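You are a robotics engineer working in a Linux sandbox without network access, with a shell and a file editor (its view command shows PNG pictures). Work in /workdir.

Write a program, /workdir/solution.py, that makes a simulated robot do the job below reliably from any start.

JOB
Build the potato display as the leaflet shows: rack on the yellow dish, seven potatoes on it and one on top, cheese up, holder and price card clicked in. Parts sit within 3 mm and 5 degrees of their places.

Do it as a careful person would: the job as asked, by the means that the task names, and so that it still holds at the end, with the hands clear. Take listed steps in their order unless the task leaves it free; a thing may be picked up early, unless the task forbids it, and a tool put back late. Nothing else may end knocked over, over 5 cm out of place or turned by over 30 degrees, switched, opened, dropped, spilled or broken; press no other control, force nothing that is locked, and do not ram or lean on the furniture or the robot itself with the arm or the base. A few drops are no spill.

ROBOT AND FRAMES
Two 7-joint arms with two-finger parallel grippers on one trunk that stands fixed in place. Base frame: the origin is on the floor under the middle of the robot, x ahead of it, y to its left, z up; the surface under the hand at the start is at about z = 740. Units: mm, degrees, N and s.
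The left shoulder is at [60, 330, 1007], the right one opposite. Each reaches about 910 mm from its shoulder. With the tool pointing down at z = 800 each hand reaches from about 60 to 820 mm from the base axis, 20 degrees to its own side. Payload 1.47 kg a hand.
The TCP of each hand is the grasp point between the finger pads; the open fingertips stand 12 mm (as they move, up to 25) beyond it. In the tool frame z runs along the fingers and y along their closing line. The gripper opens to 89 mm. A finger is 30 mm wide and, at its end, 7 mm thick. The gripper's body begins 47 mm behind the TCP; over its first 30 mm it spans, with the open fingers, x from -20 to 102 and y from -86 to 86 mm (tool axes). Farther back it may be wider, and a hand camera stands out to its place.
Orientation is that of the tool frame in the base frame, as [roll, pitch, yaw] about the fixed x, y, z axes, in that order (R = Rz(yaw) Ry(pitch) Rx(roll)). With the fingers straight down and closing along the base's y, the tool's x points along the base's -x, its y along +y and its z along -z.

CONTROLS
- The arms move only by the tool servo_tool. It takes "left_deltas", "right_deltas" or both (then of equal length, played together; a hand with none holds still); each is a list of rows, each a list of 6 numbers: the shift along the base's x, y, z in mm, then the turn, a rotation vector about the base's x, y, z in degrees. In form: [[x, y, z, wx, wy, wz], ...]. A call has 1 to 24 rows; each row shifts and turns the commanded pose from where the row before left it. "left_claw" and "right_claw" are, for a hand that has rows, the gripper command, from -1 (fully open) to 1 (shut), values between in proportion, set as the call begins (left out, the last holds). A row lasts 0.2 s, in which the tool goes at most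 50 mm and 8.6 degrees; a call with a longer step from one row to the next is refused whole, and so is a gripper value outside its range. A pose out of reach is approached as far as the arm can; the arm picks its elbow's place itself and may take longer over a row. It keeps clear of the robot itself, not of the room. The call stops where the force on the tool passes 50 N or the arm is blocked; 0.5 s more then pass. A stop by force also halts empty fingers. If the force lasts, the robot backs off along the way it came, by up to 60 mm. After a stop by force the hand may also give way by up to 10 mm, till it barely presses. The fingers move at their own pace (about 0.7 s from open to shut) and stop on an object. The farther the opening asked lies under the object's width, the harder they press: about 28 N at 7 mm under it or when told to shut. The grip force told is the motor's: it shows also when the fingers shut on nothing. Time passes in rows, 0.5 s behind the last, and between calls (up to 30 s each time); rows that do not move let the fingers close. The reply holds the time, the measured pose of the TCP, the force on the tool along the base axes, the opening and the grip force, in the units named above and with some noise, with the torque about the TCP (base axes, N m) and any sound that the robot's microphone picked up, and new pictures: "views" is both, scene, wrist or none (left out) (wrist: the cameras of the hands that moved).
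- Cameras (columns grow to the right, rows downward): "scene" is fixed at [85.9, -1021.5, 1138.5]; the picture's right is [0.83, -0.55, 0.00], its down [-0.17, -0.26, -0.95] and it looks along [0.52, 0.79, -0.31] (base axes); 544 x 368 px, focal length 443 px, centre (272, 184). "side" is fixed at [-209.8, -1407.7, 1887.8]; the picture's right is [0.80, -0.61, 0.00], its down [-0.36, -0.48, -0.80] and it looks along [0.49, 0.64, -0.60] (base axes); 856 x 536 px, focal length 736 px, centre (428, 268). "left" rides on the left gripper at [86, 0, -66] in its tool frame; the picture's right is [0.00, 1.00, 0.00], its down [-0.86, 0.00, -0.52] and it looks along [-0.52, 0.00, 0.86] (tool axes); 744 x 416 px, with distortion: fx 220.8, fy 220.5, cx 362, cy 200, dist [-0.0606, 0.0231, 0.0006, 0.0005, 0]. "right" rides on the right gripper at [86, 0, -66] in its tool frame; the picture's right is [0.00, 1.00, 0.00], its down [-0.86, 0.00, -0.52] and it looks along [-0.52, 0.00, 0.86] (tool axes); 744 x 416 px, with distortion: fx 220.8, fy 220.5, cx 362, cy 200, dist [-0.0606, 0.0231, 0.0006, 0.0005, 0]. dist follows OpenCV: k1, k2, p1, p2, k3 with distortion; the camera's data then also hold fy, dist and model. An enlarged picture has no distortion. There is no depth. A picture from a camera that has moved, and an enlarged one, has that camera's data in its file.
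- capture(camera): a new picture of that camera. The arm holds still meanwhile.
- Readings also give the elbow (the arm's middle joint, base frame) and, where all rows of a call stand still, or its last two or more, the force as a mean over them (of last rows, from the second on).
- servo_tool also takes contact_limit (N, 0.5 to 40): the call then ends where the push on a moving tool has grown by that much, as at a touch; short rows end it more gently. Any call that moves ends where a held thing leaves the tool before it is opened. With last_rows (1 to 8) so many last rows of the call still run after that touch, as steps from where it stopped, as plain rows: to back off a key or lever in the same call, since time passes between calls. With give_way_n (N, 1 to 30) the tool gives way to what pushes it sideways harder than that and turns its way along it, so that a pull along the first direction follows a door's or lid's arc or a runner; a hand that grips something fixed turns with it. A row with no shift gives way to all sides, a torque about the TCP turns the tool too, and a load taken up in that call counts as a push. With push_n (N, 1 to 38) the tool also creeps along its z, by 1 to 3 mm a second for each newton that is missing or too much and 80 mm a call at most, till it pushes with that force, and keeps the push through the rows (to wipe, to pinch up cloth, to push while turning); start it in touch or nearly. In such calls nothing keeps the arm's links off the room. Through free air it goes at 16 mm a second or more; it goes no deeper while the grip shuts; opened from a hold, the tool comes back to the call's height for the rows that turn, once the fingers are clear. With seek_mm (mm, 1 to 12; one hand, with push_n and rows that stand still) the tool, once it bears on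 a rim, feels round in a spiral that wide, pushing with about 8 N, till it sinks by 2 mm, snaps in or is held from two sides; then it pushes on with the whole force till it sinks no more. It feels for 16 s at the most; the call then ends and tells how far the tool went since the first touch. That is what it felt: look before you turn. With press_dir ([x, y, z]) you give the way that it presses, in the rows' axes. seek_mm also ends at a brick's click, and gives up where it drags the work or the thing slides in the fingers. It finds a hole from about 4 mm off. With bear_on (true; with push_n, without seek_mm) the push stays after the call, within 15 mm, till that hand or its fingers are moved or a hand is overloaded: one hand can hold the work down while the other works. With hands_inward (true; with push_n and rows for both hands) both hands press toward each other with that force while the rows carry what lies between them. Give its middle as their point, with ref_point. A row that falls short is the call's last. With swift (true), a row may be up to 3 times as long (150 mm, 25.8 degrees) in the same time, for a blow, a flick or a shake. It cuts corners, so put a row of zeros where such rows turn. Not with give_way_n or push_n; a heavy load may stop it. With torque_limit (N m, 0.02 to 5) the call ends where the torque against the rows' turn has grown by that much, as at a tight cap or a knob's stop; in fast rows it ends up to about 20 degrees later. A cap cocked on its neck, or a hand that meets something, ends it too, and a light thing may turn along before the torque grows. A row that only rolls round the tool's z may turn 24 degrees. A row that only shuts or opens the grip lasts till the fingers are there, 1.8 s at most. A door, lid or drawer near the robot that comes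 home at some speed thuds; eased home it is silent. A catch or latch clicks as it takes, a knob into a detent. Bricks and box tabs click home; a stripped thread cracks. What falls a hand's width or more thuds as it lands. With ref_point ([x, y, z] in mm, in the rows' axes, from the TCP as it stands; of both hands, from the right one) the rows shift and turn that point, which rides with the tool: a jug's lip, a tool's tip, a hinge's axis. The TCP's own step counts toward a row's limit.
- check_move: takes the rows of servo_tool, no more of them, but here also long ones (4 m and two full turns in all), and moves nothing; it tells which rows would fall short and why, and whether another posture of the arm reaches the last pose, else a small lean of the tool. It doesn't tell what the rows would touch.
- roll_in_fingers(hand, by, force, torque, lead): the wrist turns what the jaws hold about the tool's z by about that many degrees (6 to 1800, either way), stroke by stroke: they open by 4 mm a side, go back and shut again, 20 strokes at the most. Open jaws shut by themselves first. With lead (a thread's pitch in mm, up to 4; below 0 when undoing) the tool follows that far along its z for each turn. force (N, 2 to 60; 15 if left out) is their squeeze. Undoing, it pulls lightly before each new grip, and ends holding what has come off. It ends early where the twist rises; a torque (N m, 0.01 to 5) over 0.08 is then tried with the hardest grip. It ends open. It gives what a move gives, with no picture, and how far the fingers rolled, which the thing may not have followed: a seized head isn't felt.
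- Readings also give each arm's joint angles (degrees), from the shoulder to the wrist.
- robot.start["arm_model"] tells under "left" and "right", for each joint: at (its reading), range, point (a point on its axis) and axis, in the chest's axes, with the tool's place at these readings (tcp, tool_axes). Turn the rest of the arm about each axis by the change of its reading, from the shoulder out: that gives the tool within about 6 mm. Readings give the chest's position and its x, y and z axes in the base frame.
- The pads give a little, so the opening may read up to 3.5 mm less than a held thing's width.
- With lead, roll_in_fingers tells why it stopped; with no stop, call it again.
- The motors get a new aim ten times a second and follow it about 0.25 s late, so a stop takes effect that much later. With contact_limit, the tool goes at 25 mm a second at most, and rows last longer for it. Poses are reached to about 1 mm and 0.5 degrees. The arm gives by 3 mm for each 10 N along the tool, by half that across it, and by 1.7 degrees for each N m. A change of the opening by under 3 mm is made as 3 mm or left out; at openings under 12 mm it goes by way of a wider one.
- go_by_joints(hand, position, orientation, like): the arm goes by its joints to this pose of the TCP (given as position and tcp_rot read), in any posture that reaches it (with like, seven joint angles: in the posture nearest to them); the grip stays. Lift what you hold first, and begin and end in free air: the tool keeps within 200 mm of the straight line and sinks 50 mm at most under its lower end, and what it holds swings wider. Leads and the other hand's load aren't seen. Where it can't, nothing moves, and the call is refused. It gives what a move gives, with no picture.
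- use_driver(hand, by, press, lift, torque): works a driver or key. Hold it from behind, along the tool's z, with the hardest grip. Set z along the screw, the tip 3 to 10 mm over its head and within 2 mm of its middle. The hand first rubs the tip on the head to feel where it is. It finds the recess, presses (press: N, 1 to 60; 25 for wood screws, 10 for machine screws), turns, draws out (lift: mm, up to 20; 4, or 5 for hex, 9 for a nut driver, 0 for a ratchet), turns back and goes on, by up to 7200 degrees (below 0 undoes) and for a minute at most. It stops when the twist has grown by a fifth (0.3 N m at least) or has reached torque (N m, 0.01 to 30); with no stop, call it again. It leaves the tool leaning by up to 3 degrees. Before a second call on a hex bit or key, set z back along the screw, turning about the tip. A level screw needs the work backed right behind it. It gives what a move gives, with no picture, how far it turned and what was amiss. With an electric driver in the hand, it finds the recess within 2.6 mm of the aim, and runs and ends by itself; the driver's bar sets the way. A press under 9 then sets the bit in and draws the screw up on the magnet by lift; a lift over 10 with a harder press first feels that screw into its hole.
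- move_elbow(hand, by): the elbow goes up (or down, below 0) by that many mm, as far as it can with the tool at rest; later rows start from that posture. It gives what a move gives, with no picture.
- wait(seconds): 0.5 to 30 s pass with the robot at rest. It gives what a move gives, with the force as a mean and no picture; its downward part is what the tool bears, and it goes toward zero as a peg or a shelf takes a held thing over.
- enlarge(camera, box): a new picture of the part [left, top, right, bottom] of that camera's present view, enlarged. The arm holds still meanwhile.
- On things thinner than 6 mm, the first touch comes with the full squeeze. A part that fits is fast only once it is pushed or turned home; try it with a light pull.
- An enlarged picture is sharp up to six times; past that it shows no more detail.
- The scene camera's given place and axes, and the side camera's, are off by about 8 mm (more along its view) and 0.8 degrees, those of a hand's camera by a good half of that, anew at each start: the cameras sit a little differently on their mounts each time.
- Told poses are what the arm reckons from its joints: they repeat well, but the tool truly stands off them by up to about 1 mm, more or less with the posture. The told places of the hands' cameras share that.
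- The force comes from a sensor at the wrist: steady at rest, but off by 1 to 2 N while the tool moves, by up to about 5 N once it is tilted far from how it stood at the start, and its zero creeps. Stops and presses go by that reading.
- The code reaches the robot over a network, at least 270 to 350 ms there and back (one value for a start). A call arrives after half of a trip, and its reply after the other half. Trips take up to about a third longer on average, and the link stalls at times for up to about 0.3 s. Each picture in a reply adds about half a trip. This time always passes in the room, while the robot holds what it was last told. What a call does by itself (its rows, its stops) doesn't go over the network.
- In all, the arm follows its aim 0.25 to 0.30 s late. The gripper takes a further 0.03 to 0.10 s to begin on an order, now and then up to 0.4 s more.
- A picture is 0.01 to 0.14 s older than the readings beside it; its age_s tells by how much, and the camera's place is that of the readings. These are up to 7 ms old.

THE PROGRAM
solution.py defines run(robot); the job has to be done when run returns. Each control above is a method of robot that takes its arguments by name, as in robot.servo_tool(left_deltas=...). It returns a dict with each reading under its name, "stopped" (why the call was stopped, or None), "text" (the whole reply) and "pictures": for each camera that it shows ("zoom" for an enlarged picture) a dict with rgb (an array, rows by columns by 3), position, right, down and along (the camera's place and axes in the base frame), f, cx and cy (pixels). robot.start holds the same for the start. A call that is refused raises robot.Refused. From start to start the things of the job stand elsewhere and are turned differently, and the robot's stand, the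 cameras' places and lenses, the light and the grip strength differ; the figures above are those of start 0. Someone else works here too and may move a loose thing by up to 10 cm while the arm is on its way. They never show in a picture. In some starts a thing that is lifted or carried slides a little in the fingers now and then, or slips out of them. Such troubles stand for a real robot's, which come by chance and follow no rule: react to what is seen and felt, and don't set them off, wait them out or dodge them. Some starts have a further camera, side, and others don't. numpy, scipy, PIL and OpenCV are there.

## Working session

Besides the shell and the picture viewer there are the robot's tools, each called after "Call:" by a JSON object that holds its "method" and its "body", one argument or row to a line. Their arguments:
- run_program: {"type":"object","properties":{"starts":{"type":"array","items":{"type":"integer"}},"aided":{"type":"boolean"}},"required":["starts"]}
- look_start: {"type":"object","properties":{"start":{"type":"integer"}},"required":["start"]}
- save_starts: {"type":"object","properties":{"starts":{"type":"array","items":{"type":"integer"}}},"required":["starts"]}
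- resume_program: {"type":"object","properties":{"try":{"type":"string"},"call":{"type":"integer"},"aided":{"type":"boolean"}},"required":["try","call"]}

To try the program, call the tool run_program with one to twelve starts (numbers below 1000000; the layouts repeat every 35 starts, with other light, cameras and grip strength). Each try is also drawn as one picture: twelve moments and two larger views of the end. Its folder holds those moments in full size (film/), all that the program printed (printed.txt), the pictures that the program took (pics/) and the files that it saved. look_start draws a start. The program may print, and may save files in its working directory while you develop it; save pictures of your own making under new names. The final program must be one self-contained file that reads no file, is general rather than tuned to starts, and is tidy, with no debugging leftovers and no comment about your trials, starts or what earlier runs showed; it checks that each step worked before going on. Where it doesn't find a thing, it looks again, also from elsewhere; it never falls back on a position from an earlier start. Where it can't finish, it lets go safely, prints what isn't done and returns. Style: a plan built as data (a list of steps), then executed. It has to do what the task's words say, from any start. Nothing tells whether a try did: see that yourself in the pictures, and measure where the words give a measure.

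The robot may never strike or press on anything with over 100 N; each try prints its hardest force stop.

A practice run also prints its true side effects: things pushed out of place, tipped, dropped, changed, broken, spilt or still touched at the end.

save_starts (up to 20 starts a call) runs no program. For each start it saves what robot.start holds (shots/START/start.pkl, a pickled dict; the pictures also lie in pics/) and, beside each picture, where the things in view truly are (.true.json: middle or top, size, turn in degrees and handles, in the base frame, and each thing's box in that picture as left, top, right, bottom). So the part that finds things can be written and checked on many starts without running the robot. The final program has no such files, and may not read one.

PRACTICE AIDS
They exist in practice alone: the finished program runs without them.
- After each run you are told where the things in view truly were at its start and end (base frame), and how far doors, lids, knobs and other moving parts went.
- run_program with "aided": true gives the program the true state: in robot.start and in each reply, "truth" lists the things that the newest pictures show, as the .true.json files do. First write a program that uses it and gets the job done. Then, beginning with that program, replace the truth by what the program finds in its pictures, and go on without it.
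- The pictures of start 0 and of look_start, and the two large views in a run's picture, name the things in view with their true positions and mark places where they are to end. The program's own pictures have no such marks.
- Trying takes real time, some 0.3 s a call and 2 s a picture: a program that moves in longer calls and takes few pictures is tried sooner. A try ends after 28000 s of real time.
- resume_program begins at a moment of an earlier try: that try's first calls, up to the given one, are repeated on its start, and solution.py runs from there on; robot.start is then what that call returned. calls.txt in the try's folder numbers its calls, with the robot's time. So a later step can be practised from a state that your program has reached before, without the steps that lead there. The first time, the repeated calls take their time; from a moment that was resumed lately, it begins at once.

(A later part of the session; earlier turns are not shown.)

```bash
cd /workdir/dev; cat p6_job.py p7_plan.py
```

```text
# ---------------------------------------------------------------- the job

class Job:
    """What is known of the table, and for each step of the plan a way to do it and a way to check it."""

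    def __init__(self, robot):
        self.left, self.right = Hand(robot, 'left'), Hand(robot, 'right')
        self.height = 935
        self.dish = self.rack = self.rack_in_dish = self.block = self.holder = self.found = None
        self.dish_home = self.block_home = self.block_goal = self.table_edge = None
        self.tray, self.rack_trim = None, np.zeros(2)
        self.calibrated, self.begun, self.filled = set(), set(), set()
        self.clutter, self.missed = [], []
        self.attempt = 0

    def close_enough(self, pose, place, shift, angle):
        """Whether a part sits on its place; the bounds widen a little with each attempt."""
        slack = 1 + 0.2 * min(self.attempt, 4)
        return pose is not None and apart(pose, place) < shift * slack and angle_between(pose, place) < angle * slack

    def park(self, hand):
        if apart(hand.aim, PARKING[hand.name]) > 5:
            hand.travel(PARKING[hand.name], self.height, width=None if hand.holds else OPEN)
        if hand.twist > 35 and not hand.holds:
            hand.straighten()

    def make_ready(self, hand):
        """Gets the other hand out of the way, and this arm out of a twisted posture."""
        self.park(self.left if hand is self.right else self.right)
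        if hand.twist > 70 and not hand.holds:
            self.park(hand)

    # ---- looking for things

    def candidates(self, known, spot, farthest):
        """Where a thing was last seen, and then where wide pictures from several viewpoints suggest that it is."""
        if known is not None:
            yield known
        for eye, tilt in VIEWPOINTS:
            self.make_ready(self.right)
            self.right.travel(self.right.eye_at(eye, 0, tilt), self.height)
            yield from [pose for pose in spot(self.right.picture()) if 330 < pose[0, 3] < farthest][:2]

    def overhead(self, pose, height, half):
        self.make_ready(self.right)
        self.right.travel(self.right.eye_over(pose[:3, 3], height), self.height)
        return self.right.close_up(pose[:3, 3], half)

    def find_dish(self):
        """Measures the dish from above and returns the picture."""
        for guess in self.candidates(self.dish, spot_dish, 820):
            for _ in range(3):
                view = self.overhead(guess, 310, 165)
                dish = see_dish(view, guess)
                if dish is None:
                    break
                if apart(dish, guess) < 12:
                    self.dish = dish
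                    return view
                guess = dish
        raise Trouble('the dish is not to be seen')

    def find_rack_on_dish(self):
        view, rack = self.find_dish(), None
        if self.rack_in_dish is not None:
            rack = see_rack(view, nearby(self.dish @ self.rack_in_dish, x=(4, 2), y=(4, 2)), count_cells=False)
        if rack is None:
            rack = see_rack(view, nearby(self.dish @ RACK_SEAT, x=(12, 2), y=(12, 2), yaw=(6, 1.5)))
        if rack is None or rack[2, 3] < RIM_Z - 15:
            return None
        self.rack, self.rack_in_dish = rack, inv(self.dish) @ rack
        return rack

    def confirm_rack(self, view, free=AXES, model=RACK):
        rack = see_rack(view, nearby(self.rack, x=(4, 2), y=(4, 2)), free, False, model)
        need(rack is not None and apart(rack, self.rack) < 3 and angle_between(rack, self.rack) < 2.5, 'the rack is not where it was')
        self.rack = rack

    def find_loose_rack(self):
        """The rack on the table or, if it has been taken up before, askew on the dish."""
        for height in (RACK_Z, RIM_Z + 4) if 'rack' in self.begun else (RACK_Z,):
            for guess in self.candidates(None, lambda view: spot_rack(view, height), 820):
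                rack = see_lying_rack(self.overhead(guess, 330, 185), guess)
                if rack is not None:
                    self.table_edge = self.table_edge or rack[1, 3] - 140
                    return rack
        raise Trouble('the rack is not to be seen')

    def find_block(self):
        """Measures the block from above and returns the picture."""
        for guess in self.candidates(self.block, spot_block, 990):
            self.make_ready(self.right)
            self.right.travel(self.right.eye_at(apply(guess, (0, -120, 360)), 0, 30), self.height)
            view = self.right.close_up(shifted(guess, z=35)[:3, 3], 135)
            block = see_block(view, guess)
            if block is not None:
                self.block = block
                return view
        raise Trouble('the block is not to be seen')

    def potato_near(self, hand, guess, radius=30):
        return see_potato(hand.close_up(guess[:3, 3], radius + 20), any_way_up(guess), radius)[0]

    def near_leaflet(self, points):
        """Whether any of the points comes near the leaflet that leans behind the tray."""
        return (points[:, 0] - self.tray[0, 3] - 0.35 * (points[:, 2] - 827)).max() > 180

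    def fallen_potato(self, hand, blob):
        """The ways that a yellow thing may lie: on its side if its cheese shows from any side, else face down."""
        for facing in hand.bearing(blob) + np.array([150, 90, 30, -30, -90, -150]):
            poses = [hand.eye_on(blob[:3, 3], 270, facing, tilt) for tilt in (-8, 0, 10, 20)]
            poses = [pose for pose in poses if hand.stretch(pose) < REACH and not self.near_leaflet(apply(pose, CAMERA_CORNERS))]
            if poses:
                hand.travel(poses[0], poses[0][2, 3])
                guesses = (tipped(blob, tilt, facing + np.arange(-45, 46, 15)) for tilt in (74, 90, 50))
                potato = see_potato(hand.close_up(blob[:3, 3] - (0, 0, 15), 50), guesses, 25)[0]
                if potato is not None:
                    return [potato]
        hand.travel(hand.eye_over(blob[:3, 3], 230), self.height)
        return see_face_down(hand.close_up(blob[:3, 3] - (0, 0, 28), 60), blob)

    def misses(self, pose):
        """How often the fingers have failed to take a potato there."""
        return sum(apart(pose, other) < 25 for other in self.missed)

    def neighbours(self, hand, blob, blobs):
        """What lies round a yellow thing; those close by are measured, or else taken to fill a circle."""
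        others = []
        for other in (other for other in blobs if other is not blob):
            seen = self.potato_near(hand, other) if apart(other, blob) < 80 else other
            others += [seen] if seen is not None and tilt_of(seen) < 15 else [other, other @ level(0, 0, 0, 90)]
        return others

    def spare_among(self, hand, blobs):
        """The potatoes among yellow things, the easy ones first, each with what lies round it."""
        def bother(blob):
            return self.misses(blob), sum(apart(other, blob) < 80 for other in blobs), norm(blob[:3, 3] - self.right.shoulder)

        doubtful = []
        for blob in sorted(blobs, key=bother):
            potato = self.potato_near(hand, blob)
            if potato is None or not stands(potato):
                doubtful.append(blob)
            elif potato[2, 3] < blob[2, 3] + 45:
                yield potato, self.neighbours(hand, blob, blobs)
        for blob in doubtful:
            hand = min(self.left, self.right, key=lambda hand: hand.stretch(blob @ tool((0, 0, 0), 0)))
            self.make_ready(hand)
            ways = self.fallen_potato(hand, blob)
            others = self.neighbours(hand, blob, blobs) if ways else []
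            yield from ((potato, others) for potato in ways)

    def yellow_things(self, hand, eye, tilt):
        """What may be potatoes beside the dish, as seen from one viewpoint."""
        self.make_ready(hand)
        hand.travel(hand.eye_at(eye, 0, tilt), self.height, width=OPEN)
        return [blob for blob in spot_potatoes(hand.picture(), POTATO_Z)
                if norm(blob[:2, 3] - eye[:2]) < 380 and not self.behind_dish(blob, eye)
                and (self.block is None or apart(blob, self.block) > 135)]

    def behind_dish(self, blob, eye):
        """Whether the line of sight to a yellow thing meets the dish or what lies on it."""
        if self.dish is None:
            return False
        part = (RIM_Z + 45 - blob[2, 3]) / (eye[2] - blob[2, 3])
        return beyond_rim(self.dish, line(blob[:3, 3], blob[:3, 3] + part * (eye - blob[:3, 3]), 4)).min() < 5

    def tray_known(self):
        return self.tray is not None

    def look_for_tray(self):
        blobs = self.yellow_things(self.left, LOOKOUTS[self.attempt % len(LOOKOUTS)], 31)
        self.tray = need(find_tray([blob for blob in blobs if 300 < blob[0, 3] < 790]), 'the potatoes are not to be seen')

    def loose_potatoes(self):
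        """Potatoes beside the dish, from one viewpoint after another."""
        def in_bounds(blob):
            x, y = blob[:2, 3] - self.tray[:2, 3]
            return -345 < x < 170 and -560 < y < 220

        views = [(self.left, apply(self.tray, eye), 18) for eye in TRAY_VIEWS] + [(self.right, *view) for view in VIEWPOINTS]
        for count, (hand, eye, tilt) in enumerate(views):
            blobs = list(filter(in_bounds, self.yellow_things(hand, eye, tilt)))
            self.clutter = blobs + (self.clutter if count else [])
            yield from self.spare_among(hand, blobs)

    def stray_potatoes(self, name):
        """Potatoes on the rack that fill no place, beginning with one that has just missed its own."""
        seated = [self.place(other) for other in self.filled]
        if self.found is not None:
            yield self.found, seated
        blobs = [blob for blob in spot_potatoes(self.find_dish(), self.place('middle')[2, 3])
                 if beyond_rim(self.dish, blob[:3, 3]) < 0 and all(apart(blob, place) > 30 for place in seated)]
        for potato, others in self.spare_among(self.right, blobs):
            yield potato, others + seated

    # ---- the cameras

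    def camera_known(self, name):
        return name in self.calibrated

    def calibrate(self, name):
        """Finds how a hand's camera sits on its mount by looking at one potato from five sides."""
        potato = need(next((potato for potato, _ in self.loose_potatoes() if tilt_of(potato) < 10), None), 'no potato is to be seen')
        hand = self.left if name == 'left' else self.right
        self.make_ready(hand)
        potato, sightings = upright(potato, POTATO_Z), []
        for facing, tilt, distance, side in CALIBRATION_VIEWS:
            pose = hand.eye_on(potato[:3, 3], distance, hand.bearing(potato) / 2 + facing, tilt) @ level(0, side, 0)
            if hand.stretch(pose) < REACH:
                hand.travel(pose, 900 if sightings else self.height)
                view = hand.close_up(potato[:3, 3], 55)
                seen, points, pixels = see_potato(view, [any_way_round(potato)], 35)
                if seen is not None:
                    potato = upright(seen, POTATO_Z)
                    sightings.append((view, points, pixels))
        need(len(sightings) >= 4, 'the potato was not seen from enough sides')
        mount, _, misfit = solve_mount(sightings, potato)
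        need(misfit < 0.3, 'the pictures of the potato disagree')
        hand.mount = mount
        self.calibrated.add(name)

    # ---- the dish and the rack

    def card_tilts(self, rack):
        """The tilts of the hand with which it can bring the card to the holder of a rack."""
        seat = shifted(card_seat(rack), z=22)
        return [tilt for tilt in (25, 35, 45, 55) if self.right.stretch(card_grip(seat, tilt)) <= REACH + 3]

    def within_reach(self, dish):
        rack = dish @ RACK_SEAT
        hovers = [rack @ tool((x, y, z + 40), 0) for x, y, z in PLACES.values()]
        return bool(self.card_tilts(rack)) and all(self.right.stretch(hover) <= REACH + 8 for hover in hovers)

    def dish_in_reach(self):
        self.find_dish()
        return self.within_reach(self.dish)

    def draw_dish(self):
        """Hooks two fingertips into the dish and draws it toward the robot."""
        hand, dish = self.right, self.dish
        self.dish_home = dish if self.dish_home is None else self.dish_home
        way = next((way for way in range(0, 200, 2) if self.within_reach(dish @ level(0, 3 - way, 0))), None)
        hook = dish @ tool((0, -90, -14), 90)
        hand.travel(shifted(hook, z=45), self.height, width=50)
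        need(hand.push(hook, 5, 8), 'the fingers met the dish on their way in')
        need(hand.push(dish @ tool((0, -HOOK_REACH - need(way, 'the dish is too far off'), -14), 90), 5, 25), 'the dish sticks')
        self.dish = dish @ level(0, -way, 0)
        hand.go(self.dish @ tool((0, -90, -14), 90), step=10)
        hand.rise(self.height, width=OPEN)

    def rack_sits(self):
        self.found = self.find_rack_on_dish() if 'rack' in self.begun else None
        return self.close_enough(self.found, self.dish @ RACK_SEAT, 1.0, 1.0) and self.found[2, 3] < self.dish[2, 3] + 6.5

    def choose_tab(self, rack, seat):
        """The tab and the side to hold the rack by, so that the arm is at ease at both ends of the way."""
        def strain(choice):
            grips = [shifted(tab_grip(pose, *choice), z=40) for pose in (rack, seat)]
            return sum(max(0, self.right.stretch(grip) - 600) * 3 + 0.05 * self.right.stretch(grip)
                       + max(0, self.right.wrist_turn(grip) - 130) for grip in grips)

        return sorted(itertools.product((1, -1), (1, -1)), key=strain)[self.attempt // 3 % 2]

    def set_rack(self):
        """Sets the rack on the dish; after a near miss the aim is trimmed by most of that miss."""
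        hand, seat, self.rack_in_dish = self.right, self.dish @ RACK_SEAT, None
        if self.found is not None and apart(self.found, seat) < 3:
            self.rack_trim += 0.8 * (seat - self.found)[:2, 3]
        seat = shifted(seat, *self.rack_trim)
        if not hand.holds:
            rack = self.find_loose_rack() if self.found is None else self.found
            grip = tab_grip(rack, *self.choose_tab(rack, seat))
            hand.travel(shifted(grip, z=40), self.height, width=30)
            again = see_rack(hand.picture(), nearby(rack, x=(4, 2), y=(4, 2)), FLAT, count_cells=False)
            need(again is not None and apart(again, rack) < 3, 'the rack is not where it was')
            need(hand.push(grip, 5, 8), 'the fingers met the rack on their way down')
            hand.take(rack, 0.8, 3.5, 'rack')
            self.begun.add('rack')
        centre = hand.load[:3, 3]
        near = apart(hand.source, seat) < 30 and angle_between(hand.source, seat) < 10
        height = hand.carrying_to(seat)[2, 3] + 32 if near else self.height
        hand.rise(height, step=20)
        hand.go(hand.under(hand.carrying_to(seat), height), step=30, spin=7, pivot=centre)
        hand.go(shifted(hand.carrying_to(seat), z=32), step=15, pivot=centre)
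< truncated lines 288-415 >
....find_block()
        return self.handy(self.block, 0 if self.block_home is None else -4)

    def take_holder(self, view, tilt):
        hand = self.right
        holder = need(see_standing(view, self.block @ HOLDER_STAND, holder_model), 'the holder is not seen in the block')
        grip = stem_grip(holder, tilt)
        hand.travel(holder @ level(0, -32, 12) @ inv(holder) @ grip, self.height, width=44)
        guesses = nearby(holder, x=(9, 1.5), y=(9, 1.5))
        view = hand.picture()
        seen = see_outline([(view, holder_model(view, holder, 26), lightness)], guesses, FLAT, least=0.4)
        need(seen is not None and apart(seen, holder) < 6, 'the holder is not where it was')
        need(hand.push(grip, 5, 8), 'the fingers met something on their way to the holder')
        hand.take(holder, 9, 14, 'holder')

    def leave_holder(self):
        hand = self.right
        away = upright(hand.aim @ hand.load)[:3, :3] @ (0, -28, 14)
        hand.let_go(36)
        hand.go(shifted(hand.aim, *away), step=10)
        hand.rise(self.height, step=25)
        hand.let_go(OPEN)

    def display(self):
        """Balls that cover what stands up from the rack."""
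        potatoes = [(x, y, z - 18, 32) for x, y, z in map(PLACES.get, self.filled)]
        balls = np.array(RACK_BALLS + potatoes + (SIGN_BALLS if 'holder' in self.begun else []))
        return np.c_[apply(self.rack, balls[:, :3]), balls[:, 3]]

    def draw_block(self):
        """Draws the block nearer by the holder's stem, in two pulls where the first needs a flat hand."""
        hand, block, display = self.right, self.block, self.display()
        edge = min(self.table_edge, apply(block, BLOCK_ENDS)[:, 1].min())
        grip = inv(block) @ hand.easiest([stem_grip(block @ HOLDER_STAND, tilt) for tilt in (30, 45, 60)], REACH - 10)

        def room_at(pose):
            return min(beyond_rim(self.dish, apply(pose, BLOCK_AND_HAND[:, :3])).min(),
                       apply(pose, BLOCK_ENDS)[:, 1].min() - edge + 40,
                       hand.clearance(pose @ level(0, -28, 0) @ grip, display) + 15)

        goals = (plan_draw(block, lambda pose: self.handy(pose, margin), room_at) for margin in (24, 10))
        way = arc(block, need(next((goal for goal in goals if goal is not None), None), 'there is no room to draw the block'), 8)
        if tilt_of(grip) < 145:
            near = [hand.stretch(stem_grip(pose @ HOLDER_STAND, 30)) < 590 for pose in way] + [True]
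            way = way[:near.index(True) + 1]
        self.take_holder(self.found, 180 - tilt_of(grip))
        self.block_home = block if self.block_home is None else self.block_home
        grip = inv(block) @ hand.aim
        moved = hand.follow([pose @ grip for pose in way], contact_limit=15)
        self.block = upright(hand.aim @ inv(grip), BLOCK_Z)
        self.leave_holder()
        need(moved, 'the block sticks')

    def shove(self, way, width):
        """Pushes a thing with two fingertips that bear on its near side."""
        hand = self.right
        hand.travel(shifted(way[0], z=45), self.height, width=width)
        need(hand.push(way[0], 5, 6), 'the fingers met something on their way down')
        hand.follow(way[1:], contact_limit=30)
        hand.go(shifted(hand.aim, *turn('z', facing_of(hand.aim)) @ (-15, 0, 10)), step=10)
        hand.rise(self.height, width=OPEN)

    def block_back(self):
        if self.block_home is None:
            return True
        self.find_block()
        return apart(self.block, self.block_home) < 35 + 2 * self.attempt and angle_between(self.block, self.block_home) < 20

    def return_block(self):
        """Shoves the block as near to its home as lets the hand stay well clear of the display."""
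        def way_to(home):
            return plan_shove(self.right, self.block, home, (0, -40, -6), (10, 20, 30, 40, 50))

        def cost(home):
            room = min(self.right.clearance(pose, self.display()) for pose in way_to(home))
            return apart(home, self.block_home) + angle_between(home, self.block_home) + 4 * max(0, 45 - room)

        home = min(nearby(self.block_home, x=(18, 18), y=(18, 18), yaw=(12, 6)), key=cost)
        self.shove(way_to(home), OPEN)
        self.block = home

    def dish_back(self):
        return self.dish_home is None or (self.find_dish() and apart(self.dish, self.dish_home) < 35)

    def return_dish(self):
        self.shove(plan_shove(self.right, self.dish, self.dish_home, (0, -DISH_HALF - 16, -6), (30,)), 60)
        self.dish = self.dish_home

    # ---- the holder and the card

    def click_in(self, line_up, depth, force, name):
        """Lines what is held up over its mouth by the cameras, and pushes it home."""
        hand = self.right
        for attempt in range(4):
            goal = hand.carrying_to(line_up(depth))
            hand.push(shifted(goal, z=-5), 1.5, force)
            if attempt > 0 and hand.pose[2, 3] > goal[2, 3] + 4 and hand.holds:
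                hand.send([[0] * 6] * 2, push_n=force, seek_mm=4, press_dir=[0, 0, -1])
                hand.aim = hand.pose
            if 'snap' in hand.reply['text']:
                return
            need(hand.holds, f'the {name} has left the fingers')
            hand.go(shifted(hand.aim, z=goal[2, 3] + depth + 9 - hand.aim[2, 3]), step=5)
        raise Trouble(f'the {name} does not click in')

    def holder_seat(self):
        return upright(self.rack) @ HOLDER_SEAT

    def holder_sits(self):
        if 'holder' not in self.begun or self.right.holds:
            return False
        need(self.find_rack_on_dish(), 'the rack is not seen on the dish')
        seat = self.holder_seat()
        guesses = nearby(seat, x=(4, 2), y=(8, 2), z=(12, 3))
        for height in (170, 240):
            view = self.overhead(seat @ level(0, 0, 125), height, 60)
            self.holder = see_outline([(view, bar_model(view, seat, BAR[1][2]), blackness)], guesses, ('x', 'y', 'z', 'yaw'))
            if self.holder is not None:
                break
        return self.close_enough(self.holder, seat, 4, 4) and self.holder[2, 3] < seat[2, 3] + 3

    def line_up_holder(self, depth):
        """Measures the holder in the fingers where its grey tip shows against a potato, and brings it over the socket."""
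        hand = self.right
        for _ in range(3):
            hand.go(hand.carrying_to(self.place('back right') @ level(0, 6, 18)), step=15)
            expected = hand.pose @ hand.load
            wide, close = hand.picture(), hand.close_up(expected[:3, 3], 30)
            looks = [(wide, bar_model(wide, expected), blackness), (close, tip_model(close, expected), greyness)]
            hand.seen_holding(see_outline(looks, hand.slid((6, 1.5), (10, 1)), AXES, least=0.4), 'holder')
            hand.go(shifted(hand.carrying_to(self.holder_seat()), z=58), step=15)
            hand.settle(shifted(hand.carrying_to(self.holder_seat()), z=depth + 6))
            wide, expected = hand.picture(), hand.pose @ hand.load
            self.confirm_rack(wide, FLAT, RACK_REAR)
            again = see_outline([(wide, bar_model(wide, expected), blackness)], hand.slid((6, 1.5), (0, 1)), AXES[:3], least=0.4)
            if again is not None and norm(again[:3, 3] - expected[:3, 3]) < 1:
                return self.holder_seat()
            hand.go(shifted(hand.aim, z=28), step=15)
        raise Trouble('the holder keeps sliding in the fingers')

    def set_holder(self):
        hand = self.right
        if not hand.holds:
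            need(self.find_rack_on_dish(), 'the rack is not seen on the dish')
            self.take_holder(self.find_block(), 30)
            hand.go(shifted(hand.aim, z=35), step=8)
        self.begun.add('holder')
        hand.travel(shifted(hand.carrying_to(self.place('back right')), z=25), 985, step=30)
        self.click_in(self.line_up_holder, SOCKET[2], 16, 'holder')
        self.height = 990
        self.leave_holder()

    def watch_sign(self):
        """A picture of the holder's bar and the card from the left hand."""
        bar = apply(self.holder, (0, 0, 150))
        toward = self.left.bearing(self.holder) + 12
        eyes = [self.left.eye_at(bar - turn('z', toward) @ (back, 0, -130), toward + 188, -15) for back in range(280, 540, 20)]
        pose = self.left.easiest(eyes, REACH - 30)
        if apart(self.left.aim, pose) > 10:
            self.left.travel(pose, self.height)
        return self.left.close_up(bar, 75)

    def bar_in(self, view, free):
        look = view, holder_model(view, self.holder, 95), lightness
        return need(see_outline([look], nearby(self.holder, x=(6, 1.5), z=(6, 1.5)), free, least=0.4),
                    'the holder is not where it was')

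    def line_up_card(self, depth):
        """Measures the card against the bar in one picture, so that what the left arm is off drops out."""
        hand, seat = self.right, self.holder @ CARD_SEAT
        for _ in range(4):
            hand.pause()
            view, expected = self.watch_sign(), hand.pose @ hand.load
            bar = self.bar_in(view, ('x', 'z', 'pitch'))
            edges = card_model(view, expected, 0)
            card = see_outline([(view, edges[edges[:, 2] < 55], lightness)], hand.slid((8, 2), (12, 1.5)), ('x', 'z', 'pitch'))
            hand.seen_holding(None if card is None else self.holder @ inv(bar) @ card, 'card')
            hover = shifted(hand.carrying_to(seat), z=depth + 15)
            lined_up = apart(hand.pose @ hand.load, seat) < 0.6 and angle_between(hand.pose, hover) < 0.8
            hand.settle(hover)
            if lined_up:
                break
        return seat

    def card_sits(self):
        if 'card' not in self.begun or self.right.holds:
            return False
        view = self.watch_sign()
        seat = self.bar_in(view, ('x', 'z', 'pitch')) @ CARD_SEAT
        card = see_outline([(view, card_model(view, seat, 14), lightness)], nearby(seat, x=(4, 2), z=(12, 2)), ('x', 'z', 'pitch'))
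        self.found = card
        return self.close_enough(card, seat, 2.5, 3) and card[2, 3] < seat[2, 3] + 2

    def set_card(self):
        hand = self.right
        if not hand.holds:
            view = self.find_block()
            card = need(see_standing(view, self.block @ CARD_STAND, card_model), 'the card is not seen in the block')
            grip = card_grip(card, self.card_tilt(card)[0])
            hand.travel(shifted(grip, z=35), self.height, width=24)
            view = hand.picture()
            edges = block_model(view, self.block)
            block = see_outline([(view, edges[edges[:, 0] < 0], woodiness)], nearby(self.block, x=(9, 3), y=(9, 3)), FLAT, 3, 0.3)
            need(block is not None and apart(block, self.block) < 8, 'the block is not where it was')
            hand.settle(shifted(grip, z=25))
            need(hand.push(grip, 5, 4), 'the fingers met the card on their way down')
            hand.take(card, 0.8, 3.5, 'card')
            hand.go(shifted(hand.aim, z=45), step=8)
        self.begun.add('card')
        above = shifted(self.holder @ CARD_SEAT, z=30)
        if apart(hand.aim @ hand.load, above) > 60:
            beside = hand.easiest([hand.carrying_to(above @ level(130, -back, 0)) for back in range(0, 121, 30)], REACH - 10)
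            hand.rise(beside[2, 3], step=25)
            hand.go(beside, step=30)
        hand.go(hand.carrying_to(above), step=20)
        self.click_in(self.line_up_card, BAR[1][2] - CARD_SEAT[2, 3], 10, 'card')
        self.height = 1045
        hand.let_go(30)
        hand.go(shifted(hand.aim, *self.holder[:3, :3] @ (50, -5, 40)), step=15)
        hand.let_go(OPEN)

    # ---- ending a step

    def hands_clear(self):
        return all(not hand.holds and apart(hand.aim, PARKING[hand.name]) < 5 for hand in (self.left, self.right))

    def clear_hands(self):
        self.recover()
        self.park(self.left)
        self.park(self.right)

    def recover(self, for_good=False):
        """Puts what is held back where it was taken, and raises both hands."""
        for hand in (self.left, self.right):
            hand.pause()
            hand.aim = hand.pose
            if hand.holds:
                source = hand.carrying_to(hand.source)
                hand.travel(shifted(source, z=40), self.height)
                hand.push(shifted(source, z=-1), 3, 5)
                if for_good or hand.pose[2, 3] < source[2, 3] + 5:
                    hand.let_go(hand.load_width + 14)
            elif hand.load is not None or hand.read('width') < 10:
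                hand.let_go(hand.read('width') + 20)
            hand.withdraw(self.height)
            if not hand.holds:
                hand.let_go(OPEN)


# ---------------------------------------------------------------- the plan

Step = collections.namedtuple('Step', 'name check action details tidying', defaults=((), False))

LOWER_PLACES = [name for name in PLACES if name != 'top']
PLAN = [
    Step('potatoes found', Job.tray_known, Job.look_for_tray),
    *(Step(f'{name} camera calibrated', Job.camera_known, Job.calibrate, (name,)) for name in ('left', 'right')),
    Step('dish within reach', Job.dish_in_reach, Job.draw_dish),
    Step('rack on the dish', Job.rack_sits, Job.set_rack),
    Step('block within reach', Job.block_in_reach, Job.draw_block),
    *(Step(f'{name} potato on the rack', Job.potato_sits, Job.set_potato, (name,)) for name in LOWER_PLACES),
    *(Step(f'{name} potato still in place', Job.potato_sits, Job.set_potato, (name,)) for name in LOWER_PLACES[:-1]),
    Step('potato on top', Job.potato_sits, Job.set_potato, ('top',)),
    Step('block still within reach', Job.block_in_reach, Job.draw_block),
    Step('holder clicked in', Job.holder_sits, Job.set_holder),
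    Step('price card clicked in', Job.card_sits, Job.set_card),
    Step('block back in its place', Job.block_back, Job.return_block, tidying=True),
    Step('dish back in its place', Job.dish_back, Job.return_dish, tidying=True),
    Step('hands clear', Job.hands_clear, Job.clear_hands, tidying=True),
]


def carry_out(job, step, troubles):
    """Acts and checks until a step has worked or its attempts are spent."""
    for attempt in range(ATTEMPTS + 1):
        job.attempt = max(0, attempt - 1)
        try:
            if step.check(job, *step.details):
                return True
            if attempt < ATTEMPTS:
                step.action(job, *step.details)
        except troubles as trouble:
            print(f'{step.name}: {trouble}')
            with contextlib.suppress(*troubles):
                job.recover()
    with contextlib.suppress(*troubles):
        job.recover(for_good=True)
    return False


def run(robot):
    job, troubles, undone = Job(robot), (Trouble, robot.Refused), []
    for step in PLAN:
        if (undone and not step.tidying) or not carry_out(job, step, troubles):
            undone.append(step.name)
    print('Not done: ' + '; '.join(undone) if undone else 'The potato display is built.')
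```

```bash
cd /workdir/dev; sed -n 286,418p p6_job.py; cat p5_moves.py
```

```text
        hand.go(hand.under(hand.carrying_to(seat), height), step=30, spin=7, pivot=centre)
        hand.go(shifted(hand.carrying_to(seat), z=32), step=15, pivot=centre)
        for rise in (12, 3):
            view = hand.picture()
            need(dish_still_at(view, self.dish), 'the dish is not where it was')
            hand.seen_holding(see_rack(view, hand.slid((6, 1.5), (10, 1.25)), count_cells=False), 'rack')
            hand.settle(shifted(hand.carrying_to(seat), z=rise))
        hand.push(shifted(hand.carrying_to(seat), z=-1.5), 1, 6)
        hand.let_go(14)
        hand.rise(self.height, step=20)
        hand.let_go(OPEN)

    # ---- the potatoes

    def place(self, name):
        return upright(self.rack) @ level(*PLACES[name])

    def potato_sits(self, name):
        self.found = None
        self.filled.discard(name)
        if name in self.begun and not self.right.holds:
            need(self.find_rack_on_dish(), 'the rack is not seen on the dish')
            potato = self.potato_near(self.right, self.place(name))
            if potato is not None and (name != 'top' or potato[2, 3] > self.place(name)[2, 3] - 15):
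                self.found = potato
        if self.close_enough(self.found, self.place(name), 1.5, 2.5):
            self.filled.add(name)
        return name in self.filled

    def room_for(self, hand, pose, width, others):
        """Whether a hand reaches a pose from above and keeps clear of potatoes, dish, leaflet and pouches there."""
        plumb, half, beside_dish = tool(pose[:3, 3], facing_of(pose)), width / 2, pose[2, 3] < RIM_Z
        fingers = apply(plumb, [(x, side * (half + out), 0) for x in (-15, 0, 15) for side in (-1, 1) for out in (0, 9)])
        knuckles = apply(plumb, [(x, side * (half + 25), 0) for x in (-15, 15) for side in (-1, 1)])
        camera = apply(pose, CAMERA_CORNERS)
        balls = ([(*apply(other, (0, 0, -20)), 32) for other in others + list(map(self.place, self.filled))]
                 + [(*point, 0) for point in apply(self.dish, DISH[::4, :3])])
        hemmed_in = beside_dish and (beyond_rim(self.dish, np.r_[knuckles, camera]).min() < 2 or self.near_leaflet(camera)
                                     or camera[:, 1].max() > self.tray[1, 3] + 215)
        return (hand.stretch(shifted(pose, z=45)) < REACH + (-15 if beside_dish else 10) and hand.wrist_turn(pose) < 160
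                and clear_of(others, fingers) and hand.clearance(pose, np.array(balls)) > -12 and not hemmed_in)

    def take_potato(self, potato, grip):
        hand, hold = grip.hand, tool((0, 0, 0), grip.spin, grip.tilt)
        self.make_ready(hand)
        hand.travel(shifted(stance(potato) @ hold, z=55), self.height, width=grip.width)
        if stands(potato) or (grip.spin == 0 and tilt_of(potato) < 120):
            seen = see_potato(hand.close_up(potato[:3, 3], 42), [leaning(potato)], 22)[0]
            need(seen is not None and apart(seen, potato) < 10, 'the potato is not where it was')
            potato = seen
        hand.settle(shifted(stance(potato) @ hold, z=25 if stands(potato) else 45))
        need(hand.push(stance(potato) @ hold, 5, 6), 'the fingers met something on their way down')
        hand.take(potato, 47, grip.width - 7, 'potato')

    def move_aside(self, hand, others):
        """Sets the potato in a hand down, as upright as may be, where there is room and the right hand reaches."""
        def release(spot, facing):
            poses = (tool(spot, facing, tilt) for tilt in range(-10, 46 if tilt_of(hand.source) < 120 else 61, 5))
            return min(poses, key=lambda pose: tilt_of(pose @ hand.load))

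        others = others + [blob for blob in self.clutter if apart(blob, hand.source) > 30]
        facings = [0, 30, -30, 60, -60, 90, -90]
        if stands(hand.source):
            facings = facing_of(hand.aim) - wrap(yaw_of(hand.source), 180) + np.array([0, 180, 90, -90])
        width = min(OPEN, hand.load_width + 12)
        for spot in (apply(self.tray, (x, y, POTATO_GRIP[2])) for x, y in FREE_SPOTS):
            free = (all(norm(spot[:2] - other[:2, 3]) > 82 for other in others) and beyond_rim(self.dish, spot) > 75
                    and self.right.stretch(tool(spot + (0, 0, 45), 0)) < REACH - 20)
            poses = (release(spot, facing) for facing in facings if free)
            pose = next((pose for pose in poses if self.room_for(hand, pose, width, others)), None)
            if pose is not None:
                short = hand.source[2, 3] < RIM_Z and apart(pose, hand.aim) < 260 and stands(hand.source)
                hand.travel(shifted(pose, z=55), 860 if short else self.height - 20, step=30)
                hand.push(shifted(pose, z=-16), 5, 3)
                need(hand.holds, 'the potato has left the fingers')
                if hand.pose[2, 3] < pose[2, 3] + 10:
                    hand.let_go(width)
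                    return hand.go(shifted(hand.aim, z=45), step=15)
        raise Trouble('there is no free spot')

    def grips_for(self, potato, others):
        """The grips that there is room for, less those that have failed twice."""
        grips = [grip for grip in potato_grips(potato, self.left, self.right)
                 if self.room_for(grip.hand, stance(potato) @ tool((0, 0, 0), grip.spin, grip.tilt), grip.width, others)]
        return grips[self.misses(potato) // 2:]

    def fetch_potato(self, name):
        """Takes a potato across its width in the right hand; one that cannot be taken so is first moved aside."""
        for _ in range(10):
            strays = self.stray_potatoes(name) if name in self.begun else []
            choices = ((potato, others, grip) for potato, others in itertools.chain(strays, self.loose_potatoes())
                       for grip in self.grips_for(potato, others))
            potato, others, grip = need(next(choices, None), 'no potato is to be had')
            self.found = None
            self.missed.append(potato)
            self.take_potato(potato, grip)
            self.missed.pop()
            if grip.hand is self.right and grip.spin % 180 == 0 and grip.tilt == 0 and tilt_of(potato) < 15:
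                return
            self.move_aside(grip.hand, others)
        raise Trouble('no potato comes to lie where the right hand can take it')

    def set_potato(self, name):
        hand = self.right
        if not hand.holds:
            self.fetch_potato(name)
        self.begun.add(name)
        hand.travel(shifted(hand.carrying_to(self.place(name)), z=45), self.height - 20, step=30)
        need(hand.holds, 'the potato has left the fingers')
        self.confirm_rack(hand.picture())
        expected = hand.pose @ hand.load
        hand.seen_holding(see_potato(hand.close_up(expected[:3, 3], 38), [leaning(expected)], 14)[0], 'potato')
        need(hand.push(shifted(hand.carrying_to(self.place(name)), z=10), 5, 4), 'something lies in the potato\'s way')
        hand.settle(shifted(hand.carrying_to(self.place(name)), z=4))
        hand.push(shifted(hand.carrying_to(self.place(name)), z=-1.5), 1.5, 3)
        hand.let_go(62)
        hand.go(shifted(hand.aim, z=45), step=15)

    # ---- the block

    def card_tilt(self, card):
        """The tilt that serves best for taking a card and for setting it in, and how far it stretches the arm to take it."""
        return min((self.right.stretch(shifted(card_grip(card, tilt), z=50)), tilt) for tilt in self.card_tilts(self.rack) or [55])[::-1]

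    def handy(self, block, margin=0):
        holder = shifted(stem_grip(block @ HOLDER_STAND, 30), z=50)
        return max(self.card_tilt(block @ CARD_STAND)[1], self.right.stretch(holder)) <= REACH - margin

    def block_in_reach(self):
        self.found = self.find_block()
        return self.handy(self.block, 0 if self.block_home is None else -4)

    def take_holder(self, view, tilt):


# ---------------------------------------------------------------- grips and ways of sliding things

RACK_SEAT, HOLDER_SEAT, CARD_SEAT = level(0, 0, 4), level(0, 107.5, 0), level(0, 0, 119)
HOLDER_STAND, CARD_STAND = level(-57.5, 0, -22), level(57.5, 0, -22)
BLOCK_ENDS = [(x, y, 0) for x in (-115, 115) for y in (-22, 22)]
BLOCK_AND_HAND = outline(loop([(-115, 22, 0), (115, 22, 0), (115, -22, 0), (86, -80, 0), (-86, -80, 0), (-115, -22, 0)]), 25)
Grip = collections.namedtuple('Grip', 'hand spin tilt width')
PARKING = {'left': tool((400, 400, 1080), 0, 10), 'right': tool((440, -420, 1080), 0, 10)}


def tab_grip(rack, tab, side):
    return rack @ tool((tab * RACK_HALF, 0, 30), side * 90)


def stands(potato):
    return tilt_of(potato) < 30


def stance(potato):
    """A level pose at a potato's grip point; x runs along the potato or, if it has fallen, the way its cheese looks."""
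    heading = yaw_of(potato) if stands(potato) else np.degrees(np.arctan2(potato[1, 2], potato[0, 2]))
    return level(*apply(potato, POTATO_GRIP), heading)


def potato_grips(potato, left, right):
    """Ways to take a potato, the best first: hand, turn from the potato's stance, tilt and opening."""
    if stands(potato):
        ways = [(hand, spins, tilt, width) for spins, width in (((0, 180), 65), ((90, 270), 82), ((45, 135, 225, 315), 80))
                for hand, tilt in ((right, 0), (left, 0), (left, 20), (right, 20), (left, 35))]
    else:
        holds = [(0, -10), (0, 10), (180, 0), (180, 25)] if tilt_of(potato) < 120 else [(0, -20)]
        ways = [(hand, (spin,), tilt, 86) for spin, tilt in holds for hand in (right, left)]
    for hand, spins, tilt, width in ways:
        for spin in sorted(spins, key=lambda spin: hand.wrist_turn(stance(potato) @ tool((0, 0, 0), spin))):
            yield Grip(hand, spin, tilt, width)


def clear_of(potatoes, points):
    """Whether all points lie a little outside the outlines of those potatoes that reach up to them."""
    return all(norm(apply(inv(stance(potato)), points)[:, :2] / POTATO_HALF, axis=1).min() > 1.12
               for potato in potatoes if potato[2, 3] > points[:, 2].min() - 20)


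def stem_grip(holder, tilt):
    return upright(holder) @ tool((0, -8, 86), 90, tilt)


def card_grip(card, tilt):
    return upright(card) @ tool((0, 0, 73), 180, tilt)


def card_seat(rack):
    return rack @ HOLDER_SEAT @ CARD_SEAT


def arc(start, end, stride):
    """Level poses after the start up to the end, every step like the one before, as a pushed thing goes."""
    gap = inv(start) @ end
    count = int(np.ceil(max(1, norm(gap[:2, 3]) / stride, abs(yaw_of(gap)) / 4)))
    spin = yaw_of(gap) / count
    shift = np.linalg.solve(sum(turn('z', spin * k) for k in range(count)), (*gap[:2, 3], 0))
    return [start @ np.linalg.matrix_power(level(*shift, spin), k + 1) for k in range(count)]


def plan_draw(block, in_reach, room_at):
    """Where to draw the block to, on a short arc along which there is much room."""
    plans = []
    for slip, spin in itertools.product(np.linspace(-0.3, 0.3, 7), np.linspace(-3.5, 3.5, 15)):
        pose, room = block, 45
        for count in range(45):
            if in_reach(pose):
                plans.append((10 * count + 200 * abs(slip) + abs(spin) * count - 8 * room, pose))
                break
            pose = pose @ level(10 * slip, -10, 0, spin)
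            room = min(room, room_at(pose))
            if room < 0:
                break
    return min(plans, key=lambda plan: plan[0])[1] if plans else None


def plan_shove(hand, thing, home, fingertips, tilts):
    """Tool poses that push a thing away from the robot to its home, leaning no more than the arm's reach asks."""
    poses = [thing @ level(0, -14, 0), thing] + arc(thing, home, 6)
    first, last = (min(tilts, key=lambda tilt: max(REACH - 15, hand.stretch(pose @ tool(fingertips, 90, tilt))))
                   for pose in (poses[0], home))
    return [pose @ tool(fingertips, 90, tilt) for pose, tilt in zip(poses, np.linspace(first, max(first, last), len(poses)))]
```

```bash
cd /workdir/dev; cat p5_hand.py p2_potato.py
```

```text
# ---------------------------------------------------------------- the hands

class Trouble(Exception):
    """Something did not go as it should."""


def need(value, complaint):
    """Passes a result on, unless it is missing or false."""
    if value is None or value is False or value is np.False_:
        raise Trouble(complaint)
    return value


def tool(point, facing, tilt=0):
    """A tool pose: its camera's side faces that way, and its fingers lean that way from straight down."""
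    return frame(turn('z', facing) @ turn('y', -tilt) @ np.diag([1.0, -1.0, -1.0]), point)


def facing_of(pose):
    return np.degrees(np.arctan2(pose[0, 1], -pose[1, 1]))


class Hand:
    """One arm with its gripper, its camera and what it holds."""

    def __init__(self, robot, name):
        self.robot, self.name, self.reply = robot, name, robot.start
        self.aim = self.pose
        model = robot.start['arm_model'][name]
        self.shoulder_sense = np.sign(model['axis'][0][2])
        self.wrist_sense = np.sign(np.dot(model['axis'][6], model['tool_axes'][2]))
        self.shoulder = np.array(SHOULDERS[name], float)
        self.lens = View(robot.start['pictures'][name])
        self.camera = inv(self.pose) @ self.lens.told
        self.mount = np.eye(4)
        self.load = self.source = self.load_width = None

    def read(self, key):
        return self.reply[self.name + '_' + key]

    @property
    def pose(self):
        return frame(Rotation.from_euler('xyz', self.read('tcp_rot'), degrees=True).as_matrix(), self.read('position'))

    @property
    def holds(self):
        return self.load is not None and self.read('width') > 0.85 * self.load_width - 0.6

    @property
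    def twist(self):
        """How far the upper arm is turned about its length."""
        return abs(self.read('joint angles')[2])

    def bearing(self, pose):
        x, y = pose[:2, 3] - self.shoulder[:2]
        return np.degrees(np.arctan2(y, x))

    def wrist_turn(self, pose):
        return abs(wrap(self.bearing(pose) - facing_of(pose)))

    def stretch(self, pose):
        """How far the wrist joint is from the shoulder at a tool pose."""
        offset = apply(inv(pose), self.shoulder) + (0, 0, WRIST[1])
        return np.hypot(offset[2], norm(offset[:2]) - WRIST[0])

    def clearance(self, pose, balls):
        """How far the hand and its wrist stay from some balls (rows of x, y, z and radius) at a tool pose."""
        toward = apply(inv(pose), self.shoulder)[:2]
        body = np.array(HAND_BALLS + [(*(WRIST[0] * toward / norm(toward)), -WRIST[1], 65)])
        return (norm(apply(pose, body[:, :3])[:, None] - balls[:, :3], axis=-1) - body[:, 3:] - balls[:, 3]).min()

    def easiest(self, poses, ease=EASY_REACH):
        """The first pose that is reached with ease, else the one that stretches the arm least."""
        return min(poses, key=lambda pose: max(ease, self.stretch(pose)))

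    def send(self, rows, width=None, **options):
        if width is not None:
            options[self.name + '_claw'] = float(np.clip(1 - 2 * width / OPEN, -1, 1))
        self.reply = self.robot.servo_tool(**{self.name + '_deltas': np.array(rows, float).tolist()}, **options)
        if self.reply['stopped']:
            self.aim = self.pose
        return not self.reply['stopped']

    def path(self, goal, step, spin, pivot):
        """Poses from the present aim to the goal: the pivot goes straight, the wrist the way that its range allows."""
        swing = wrap(facing_of(goal) - facing_of(self.aim))
        wrist = self.wrist_sense * self.read('joint angles')[6] + wrap(self.bearing(goal) - self.bearing(self.aim))
        if abs(wrist - swing) > 165 and abs(swing) > 20:
            swing = min(swing, swing - np.sign(swing) * 360, key=lambda s: abs(wrist - s))
        axes = self.aim[:3, :3]
        lean = Rotation.from_matrix(turn('z', -swing) @ goal[:3, :3] @ axes.T).as_rotvec(degrees=True)
        start, end = apply(self.aim, pivot), apply(goal, pivot)
        count = int(np.ceil(max(1, norm(end - start) / step, (abs(swing) + norm(lean)) / spin)))
        return [frame(turn('z', swing * part) @ Rotation.from_rotvec(lean * part, degrees=True).as_matrix() @ axes,
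                      start + (end - start) * part) @ frame(origin=-np.array(pivot, float))
                for part in np.linspace(0, 1, count + 1)[1:]]

    def follow(self, poses, **options):
        """Goes through poses, a row for each; False where the arm was stopped."""
        rows = [[*(b[:3, 3] - a[:3, 3]), *Rotation.from_matrix(b[:3, :3] @ a[:3, :3].T).as_rotvec(degrees=True)]
                for a, b in zip([self.aim] + poses, poses)]
        if not all(self.send(rows[k:k + 24], **options) for k in range(0, len(rows), 24)):
            return False
        self.aim = poses[-1]
        return True

    def push(self, goal, step, force, **options):
        """Goes slowly toward a pose; False where it met that much resistance first."""
        return self.follow(self.path(goal, step, 2, (0, 0, 0)), contact_limit=force, **options)

    def go(self, goal, step=40, spin=8, pivot=(0, 0, 0), **options):
        """Goes straight to a pose in free air."""
        for _ in range(3):
            need(self.follow(self.path(goal, step, spin, pivot), **options), f'the {self.name} hand was stopped')
            for _ in range(2):
                if norm(self.pose[:3, 3] - goal[:3, 3]) < 5 and angle_between(self.pose, goal) < 3:
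                    return
                need(norm(self.read('contact_force')) < 15, f'the {self.name} hand has met something')
                self.pause()
            self.aim = self.pose
        raise Trouble(f'the {self.name} hand cannot get to where it should')

    def under(self, pose, height):
        """A pose raised to a height, or as far toward it as the arm reaches."""
        raised = [shifted(pose, z=rise) for rise in np.arange(height - pose[2, 3], 0, -10)]
        return self.easiest(raised + [pose], REACH)

    def rise(self, height, **options):
        if self.aim[2, 3] < height - 2:
            self.go(self.under(self.aim, height), **options)

    def drawn_in(self, pose, way):
        """A pose brought that much nearer to the shoulder."""
        return shifted(pose, *turn('z', self.bearing(pose)) @ (-way, 0, 0))

    def travel(self, goal, height, **options):
        """Goes up to a height, across, and down to the goal; nearer the shoulder where the straight way is out of reach."""
        self.rise(height, step=25)
        over = self.under(goal, height)
        excess = max(map(self.stretch, self.path(over, 40, 8, (0, 0, 0)))) - REACH - 12
        for pose in [self.drawn_in(self.aim, excess + 5), self.drawn_in(over, excess + 5), over] if excess > 0 else [over]:
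            self.go(pose, **options)
        if self.aim[2, 3] > goal[2, 3]:
            self.go(goal, step=25)

    def withdraw(self, height):
        """Draws back along the fingers and up to a height, coming in toward the shoulder where reach asks for it."""
        back = self.aim @ level(0, 0, -30 if self.aim[2, 3] < height else 0)
        for pose in (back, shifted(back, z=max(0, height - back[2, 3]))):
            self.go(self.easiest([self.drawn_in(pose, way) for way in range(0, 150, 5)], REACH), step=15)

    def settle(self, goal):
        """Goes to a pose close by and takes out what the arm is off."""
        for _ in range(3):
            self.go(goal, step=10, spin=2)
            self.pause()
            if norm(self.pose[:3, 3] - goal[:3, 3]) < 0.4 and angle_between(self.pose, goal) < 0.25:
                break
            self.aim = self.pose

    def straighten(self):
        """Brings the elbow back over the line from shoulder to hand, the tool staying where it is."""
        bearing = self.bearing(self.aim)
        like = [self.shoulder_sense * bearing, -20, 0, 125, 0, 70, self.wrist_sense * wrap(bearing - facing_of(self.aim))]
        with contextlib.suppress(self.robot.Refused):
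            self.reply = self.robot.go_by_joints(hand=self.name, position=list(self.read('position')),
                                                 orientation=list(self.read('tcp_rot')), like=[float(q) for q in like])
            self.aim = self.pose

    def pause(self):
        self.send([[0] * 6])

    def take(self, thing, least, most, name):
        """Shuts the fingers on a thing whose width lies between two bounds."""
        self.send([[0] * 6] * 2, width=max(0, least - 8))
        need(least < self.read('width') < most, f'the fingers did not close on the {name}')
        self.load, self.source, self.load_width = inv(self.pose) @ thing, thing, self.read('width')
        self.load[1, 3] = (inv(self.aim) @ thing)[1, 3]

    def let_go(self, width):
        self.send([[0] * 6] * 2, width=width)
        self.load = None

    def carrying_to(self, pose):
        """The tool pose that puts what is held at a pose."""
        return pose @ inv(self.load)

    def slid(self, shift, pitch):
        """Poses that what is held may have slid to between the pads; each range is a span and a step."""
        return [pose @ self.load for pose in nearby(self.pose, x=shift, z=shift, pitch=pitch)]

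    def seen_holding(self, pose, name):
        self.load = inv(self.pose) @ need(pose, f'the {name} is not seen in the fingers')

    def eye_at(self, point, facing, tilt):
        """The tool pose that puts the camera at a point."""
        pose = tool((0, 0, 0), facing, tilt)
        return shifted(pose, *(np.array(point) - (pose @ self.camera)[:3, 3]))

    def eye_on(self, point, distance, facing, tilt):
        """The tool pose from which the camera looks at a point."""
        along = (tool((0, 0, 0), facing, tilt) @ self.camera)[:3, 2]
        return self.eye_at(np.array(point) - distance * along, facing, tilt)

    def eye_over(self, point, height):
        """A tool pose from which the camera sees a point from that far above, clear of the fingers."""
        return self.easiest([self.eye_at(point + (height * np.tan(np.radians(17 - tilt)), 0, height), 0, tilt)
                             for tilt in (0, 10, 20, 30)])

    def picture(self):
        self.pause()
        return View(self.robot.capture(camera=self.name)['pictures'][self.name], self.mount)

    def close_up(self, point, half):
        """An enlarged picture of what lies within that many millimetres of a point."""
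        self.pause()
        camera = self.pose @ self.camera @ self.mount
        corners = np.array(point) + half * np.r_[np.eye(3)[:2], -np.eye(3)[:2]] @ camera[:3, :3].T
        pixels = self.lens.project(corners, camera)
        size = np.array(self.lens.rgb.shape[1::-1])
        low = np.clip(pixels.min(0), 0, size - 60)
        high = np.clip(pixels.max(0), low + 60, size)
        box = [int(value) for value in (*low, *high)]
        return View(self.robot.enlarge(camera=self.name, box=box)['pictures']['zoom'], self.mount)


# ---------------------------------------------------------------- seeing potatoes

def find_specks(view, scale):
    """Pixel positions of the dark green specks on cheese."""
    image = cv2.GaussianBlur(view.rgb, (0, 0), max(0.6, 0.16 * scale)) + 4
    size = max(int(4.5 * scale) | 1, 5)
    disc = cv2.getStructuringElement(cv2.MORPH_ELLIPSE, (size, size))
    red, green = (cv2.morphologyEx(image[..., k], cv2.MORPH_CLOSE, disc) for k in (0, 1))
    blue = cv2.blur(image[..., 2], (size, size))
    dark = 1 - image[..., 0] / red
    mask = (dark > 0.24) & (image[..., 1] / image[..., 0] > 0.9 * green / red) & (blue < 0.72 * red) & (red > 45)
    count, labels, stats, _ = cv2.connectedComponentsWithStats(mask.astype(np.uint8))
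    label, weight = labels[mask], dark[mask] - 0.15
    total = np.bincount(label, weight, count) + 1e-9
    centres = np.c_[np.bincount(label, weight * columns, count), np.bincount(label, weight * rows, count)]
    area = stats[:, cv2.CC_STAT_AREA] / scale ** 2
    return (centres / total[:, None])[(area > 0.25) & (area < 20) & (total > 1e-6)]


def vote_shift(view, rays, guess, radius):
    """The shift in the guess's plane that puts most of the pattern on specks, and its votes."""
    bins = 2 * int(radius) + 1
    cells = np.rint(view.on_plane(rays, guess)[:, None] - SPECKS[:, :2]).reshape(-1, 2) + bins // 2
    cells = cells[((cells >= 0) & (cells < bins)).all(1)].astype(int)
    votes = np.bincount(cells @ (bins, 1), minlength=bins ** 2).reshape(bins, bins).astype(np.float32)
    votes = cv2.GaussianBlur(votes, (0, 0), 0.8, borderType=cv2.BORDER_CONSTANT)
    x, y = np.unravel_index(votes.argmax(), votes.shape)
    return votes.max(), shifted(guess, *guess[:3, :2] @ (x - bins // 2, y - bins // 2))


def match_specks(view, pixels, pose, scale):
    """Refines a potato's pose; returns it with the pattern's points and the pixels matched to them."""
    tree = cKDTree(pixels)
    for gate in (2.5, 1.8, 1.2, 0.8, 0.5, 0.4):
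        distance, nearest = tree.query(view.project(apply(pose, SPECKS)))
        points, seen = SPECKS[distance < gate * scale], pixels[nearest[distance < gate * scale]]
        if len(points) < 8:
            break

        def misfit(change):
            error = (view.project(apply(pose @ twist(change), points)) - seen).ravel() / scale
            return np.r_[error, change * 0.02]

        pose = pose @ twist(least_squares(misfit, np.zeros(6), loss='cauchy', f_scale=gate / 3, max_nfev=8).x)
    return pose, points, seen


def see_potato(view, guesses, radius):
    """The pose of the potato near one of the guesses (or None), and the matches that it rests on.

    The guesses come in batches, the likeliest first; a batch is only tried while no good match is found."""
    best, scale = (None, [], None), None
    for batch in guesses:
        if scale is None:
            scale = view.scale(batch[0][:3, 3])
            pixels = find_specks(view, scale)
        if len(pixels) < 14:
            break
        rays = view.rays(pixels)
        for _, start in sorted((vote_shift(view, rays, guess, radius) for guess in batch), key=lambda v: -v[0])[:10]:
            best = max(best, match_specks(view, pixels, start, scale), key=lambda match: len(match[1]))
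            if len(best[1]) >= 26:
                return best
    return best if len(best[1]) >= 17 else (None, None, None)


def any_way_round(pose):
    return [pose @ level(0, 0, 0, yaw) for yaw in range(0, 360, 4)]


def tipped(blob, tilt, headings):
    """Guesses for a potato that has tipped by that much, its cheese looking one of those ways."""
    middle = blob[:3, 3] - (0, 0, 20)
    return [guess for heading in headings
            for guess in any_way_round(frame(turn('z', heading) @ turn('y', tilt), middle) @ level(0, 0, 20))]


def any_way_up(pose):
    """Batches of guesses for a potato whose cheese shows from above."""
    yield any_way_round(pose)
    for tilt in (41, 22, 60):
        yield tipped(pose, tilt, range(0, 360, 20))


def leaning(pose):
    """Guesses for a potato that may have turned a little in the fingers."""
    return nearby(pose, roll=(8, 8), pitch=(18, 6), yaw=(10, 5))


def spot_potatoes(view, height):
    """Rough poses of yellow or brown things as thick as a potato whose tops lie at that height."""
    cast = np.median(view.rgb / (view.rgb.mean(-1, keepdims=True) + 1), (0, 1))
    red, green, blue = np.moveaxis(view.rgb / cast, -1, 0)
    tint = (np.min([red, 1.6 * green, 1.5 * red - 0.5 * green], 0) - blue) / (red + 110)
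    mask = cv2.GaussianBlur(np.nan_to_num(table_map(view, tint, height - 12, 2)), (0, 0), 1.5) > 0.13
    mask = cv2.morphologyEx(mask.astype(np.uint8), cv2.MORPH_CLOSE, (np.hypot(*stencil_axes(8, 2)) < 9).astype(np.uint8))
    depth = cv2.GaussianBlur(2 * cv2.distanceTransform(mask, cv2.DIST_L2, 5), (0, 0), 2)
    return [level(*table_point(row, column, 2), height) for value, row, column in peaks(depth, 60, 23) if value > 11]


def see_face_down(view, blob):
    """A potato that shows only its skin, as four poses that each lean a little another way; or none."""
    angle = np.radians(np.arange(0, 360, 6))
    rim = outline(loop(np.c_[np.c_[np.cos(angle), np.sin(angle)] * POTATO_HALF, 0 * angle]), 50)
    guesses = nearby(shifted(blob, z=-28), x=(12, 3), y=(12, 3), yaw=(90, 10))
    pose = see_outline([(view, rim, woodiness)], guesses, FLAT, gap=3, least=0.12)
    return [] if pose is None else [pose @ level(0, 0, 7, yaw) @ frame(turn('y', 175)) for yaw in (90, 270, 0, 180)]


def find_tray(blobs):
    """The middle of the three rows of potatoes among yellow things, or None."""
    if len(blobs) < 6:
        return None
    middles = np.array([blob[:3, 3] - (x, y, 0) for blob in blobs for x in (-97, 0, 97) for y in (-84, 0, 84)])
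    votes = norm(middles[:, None] - middles, axis=-1) < 22
    best = votes[votes.sum(1).argmax()]
    return level(*middles[best].mean(0)) if best.sum() >= 6 else None
```

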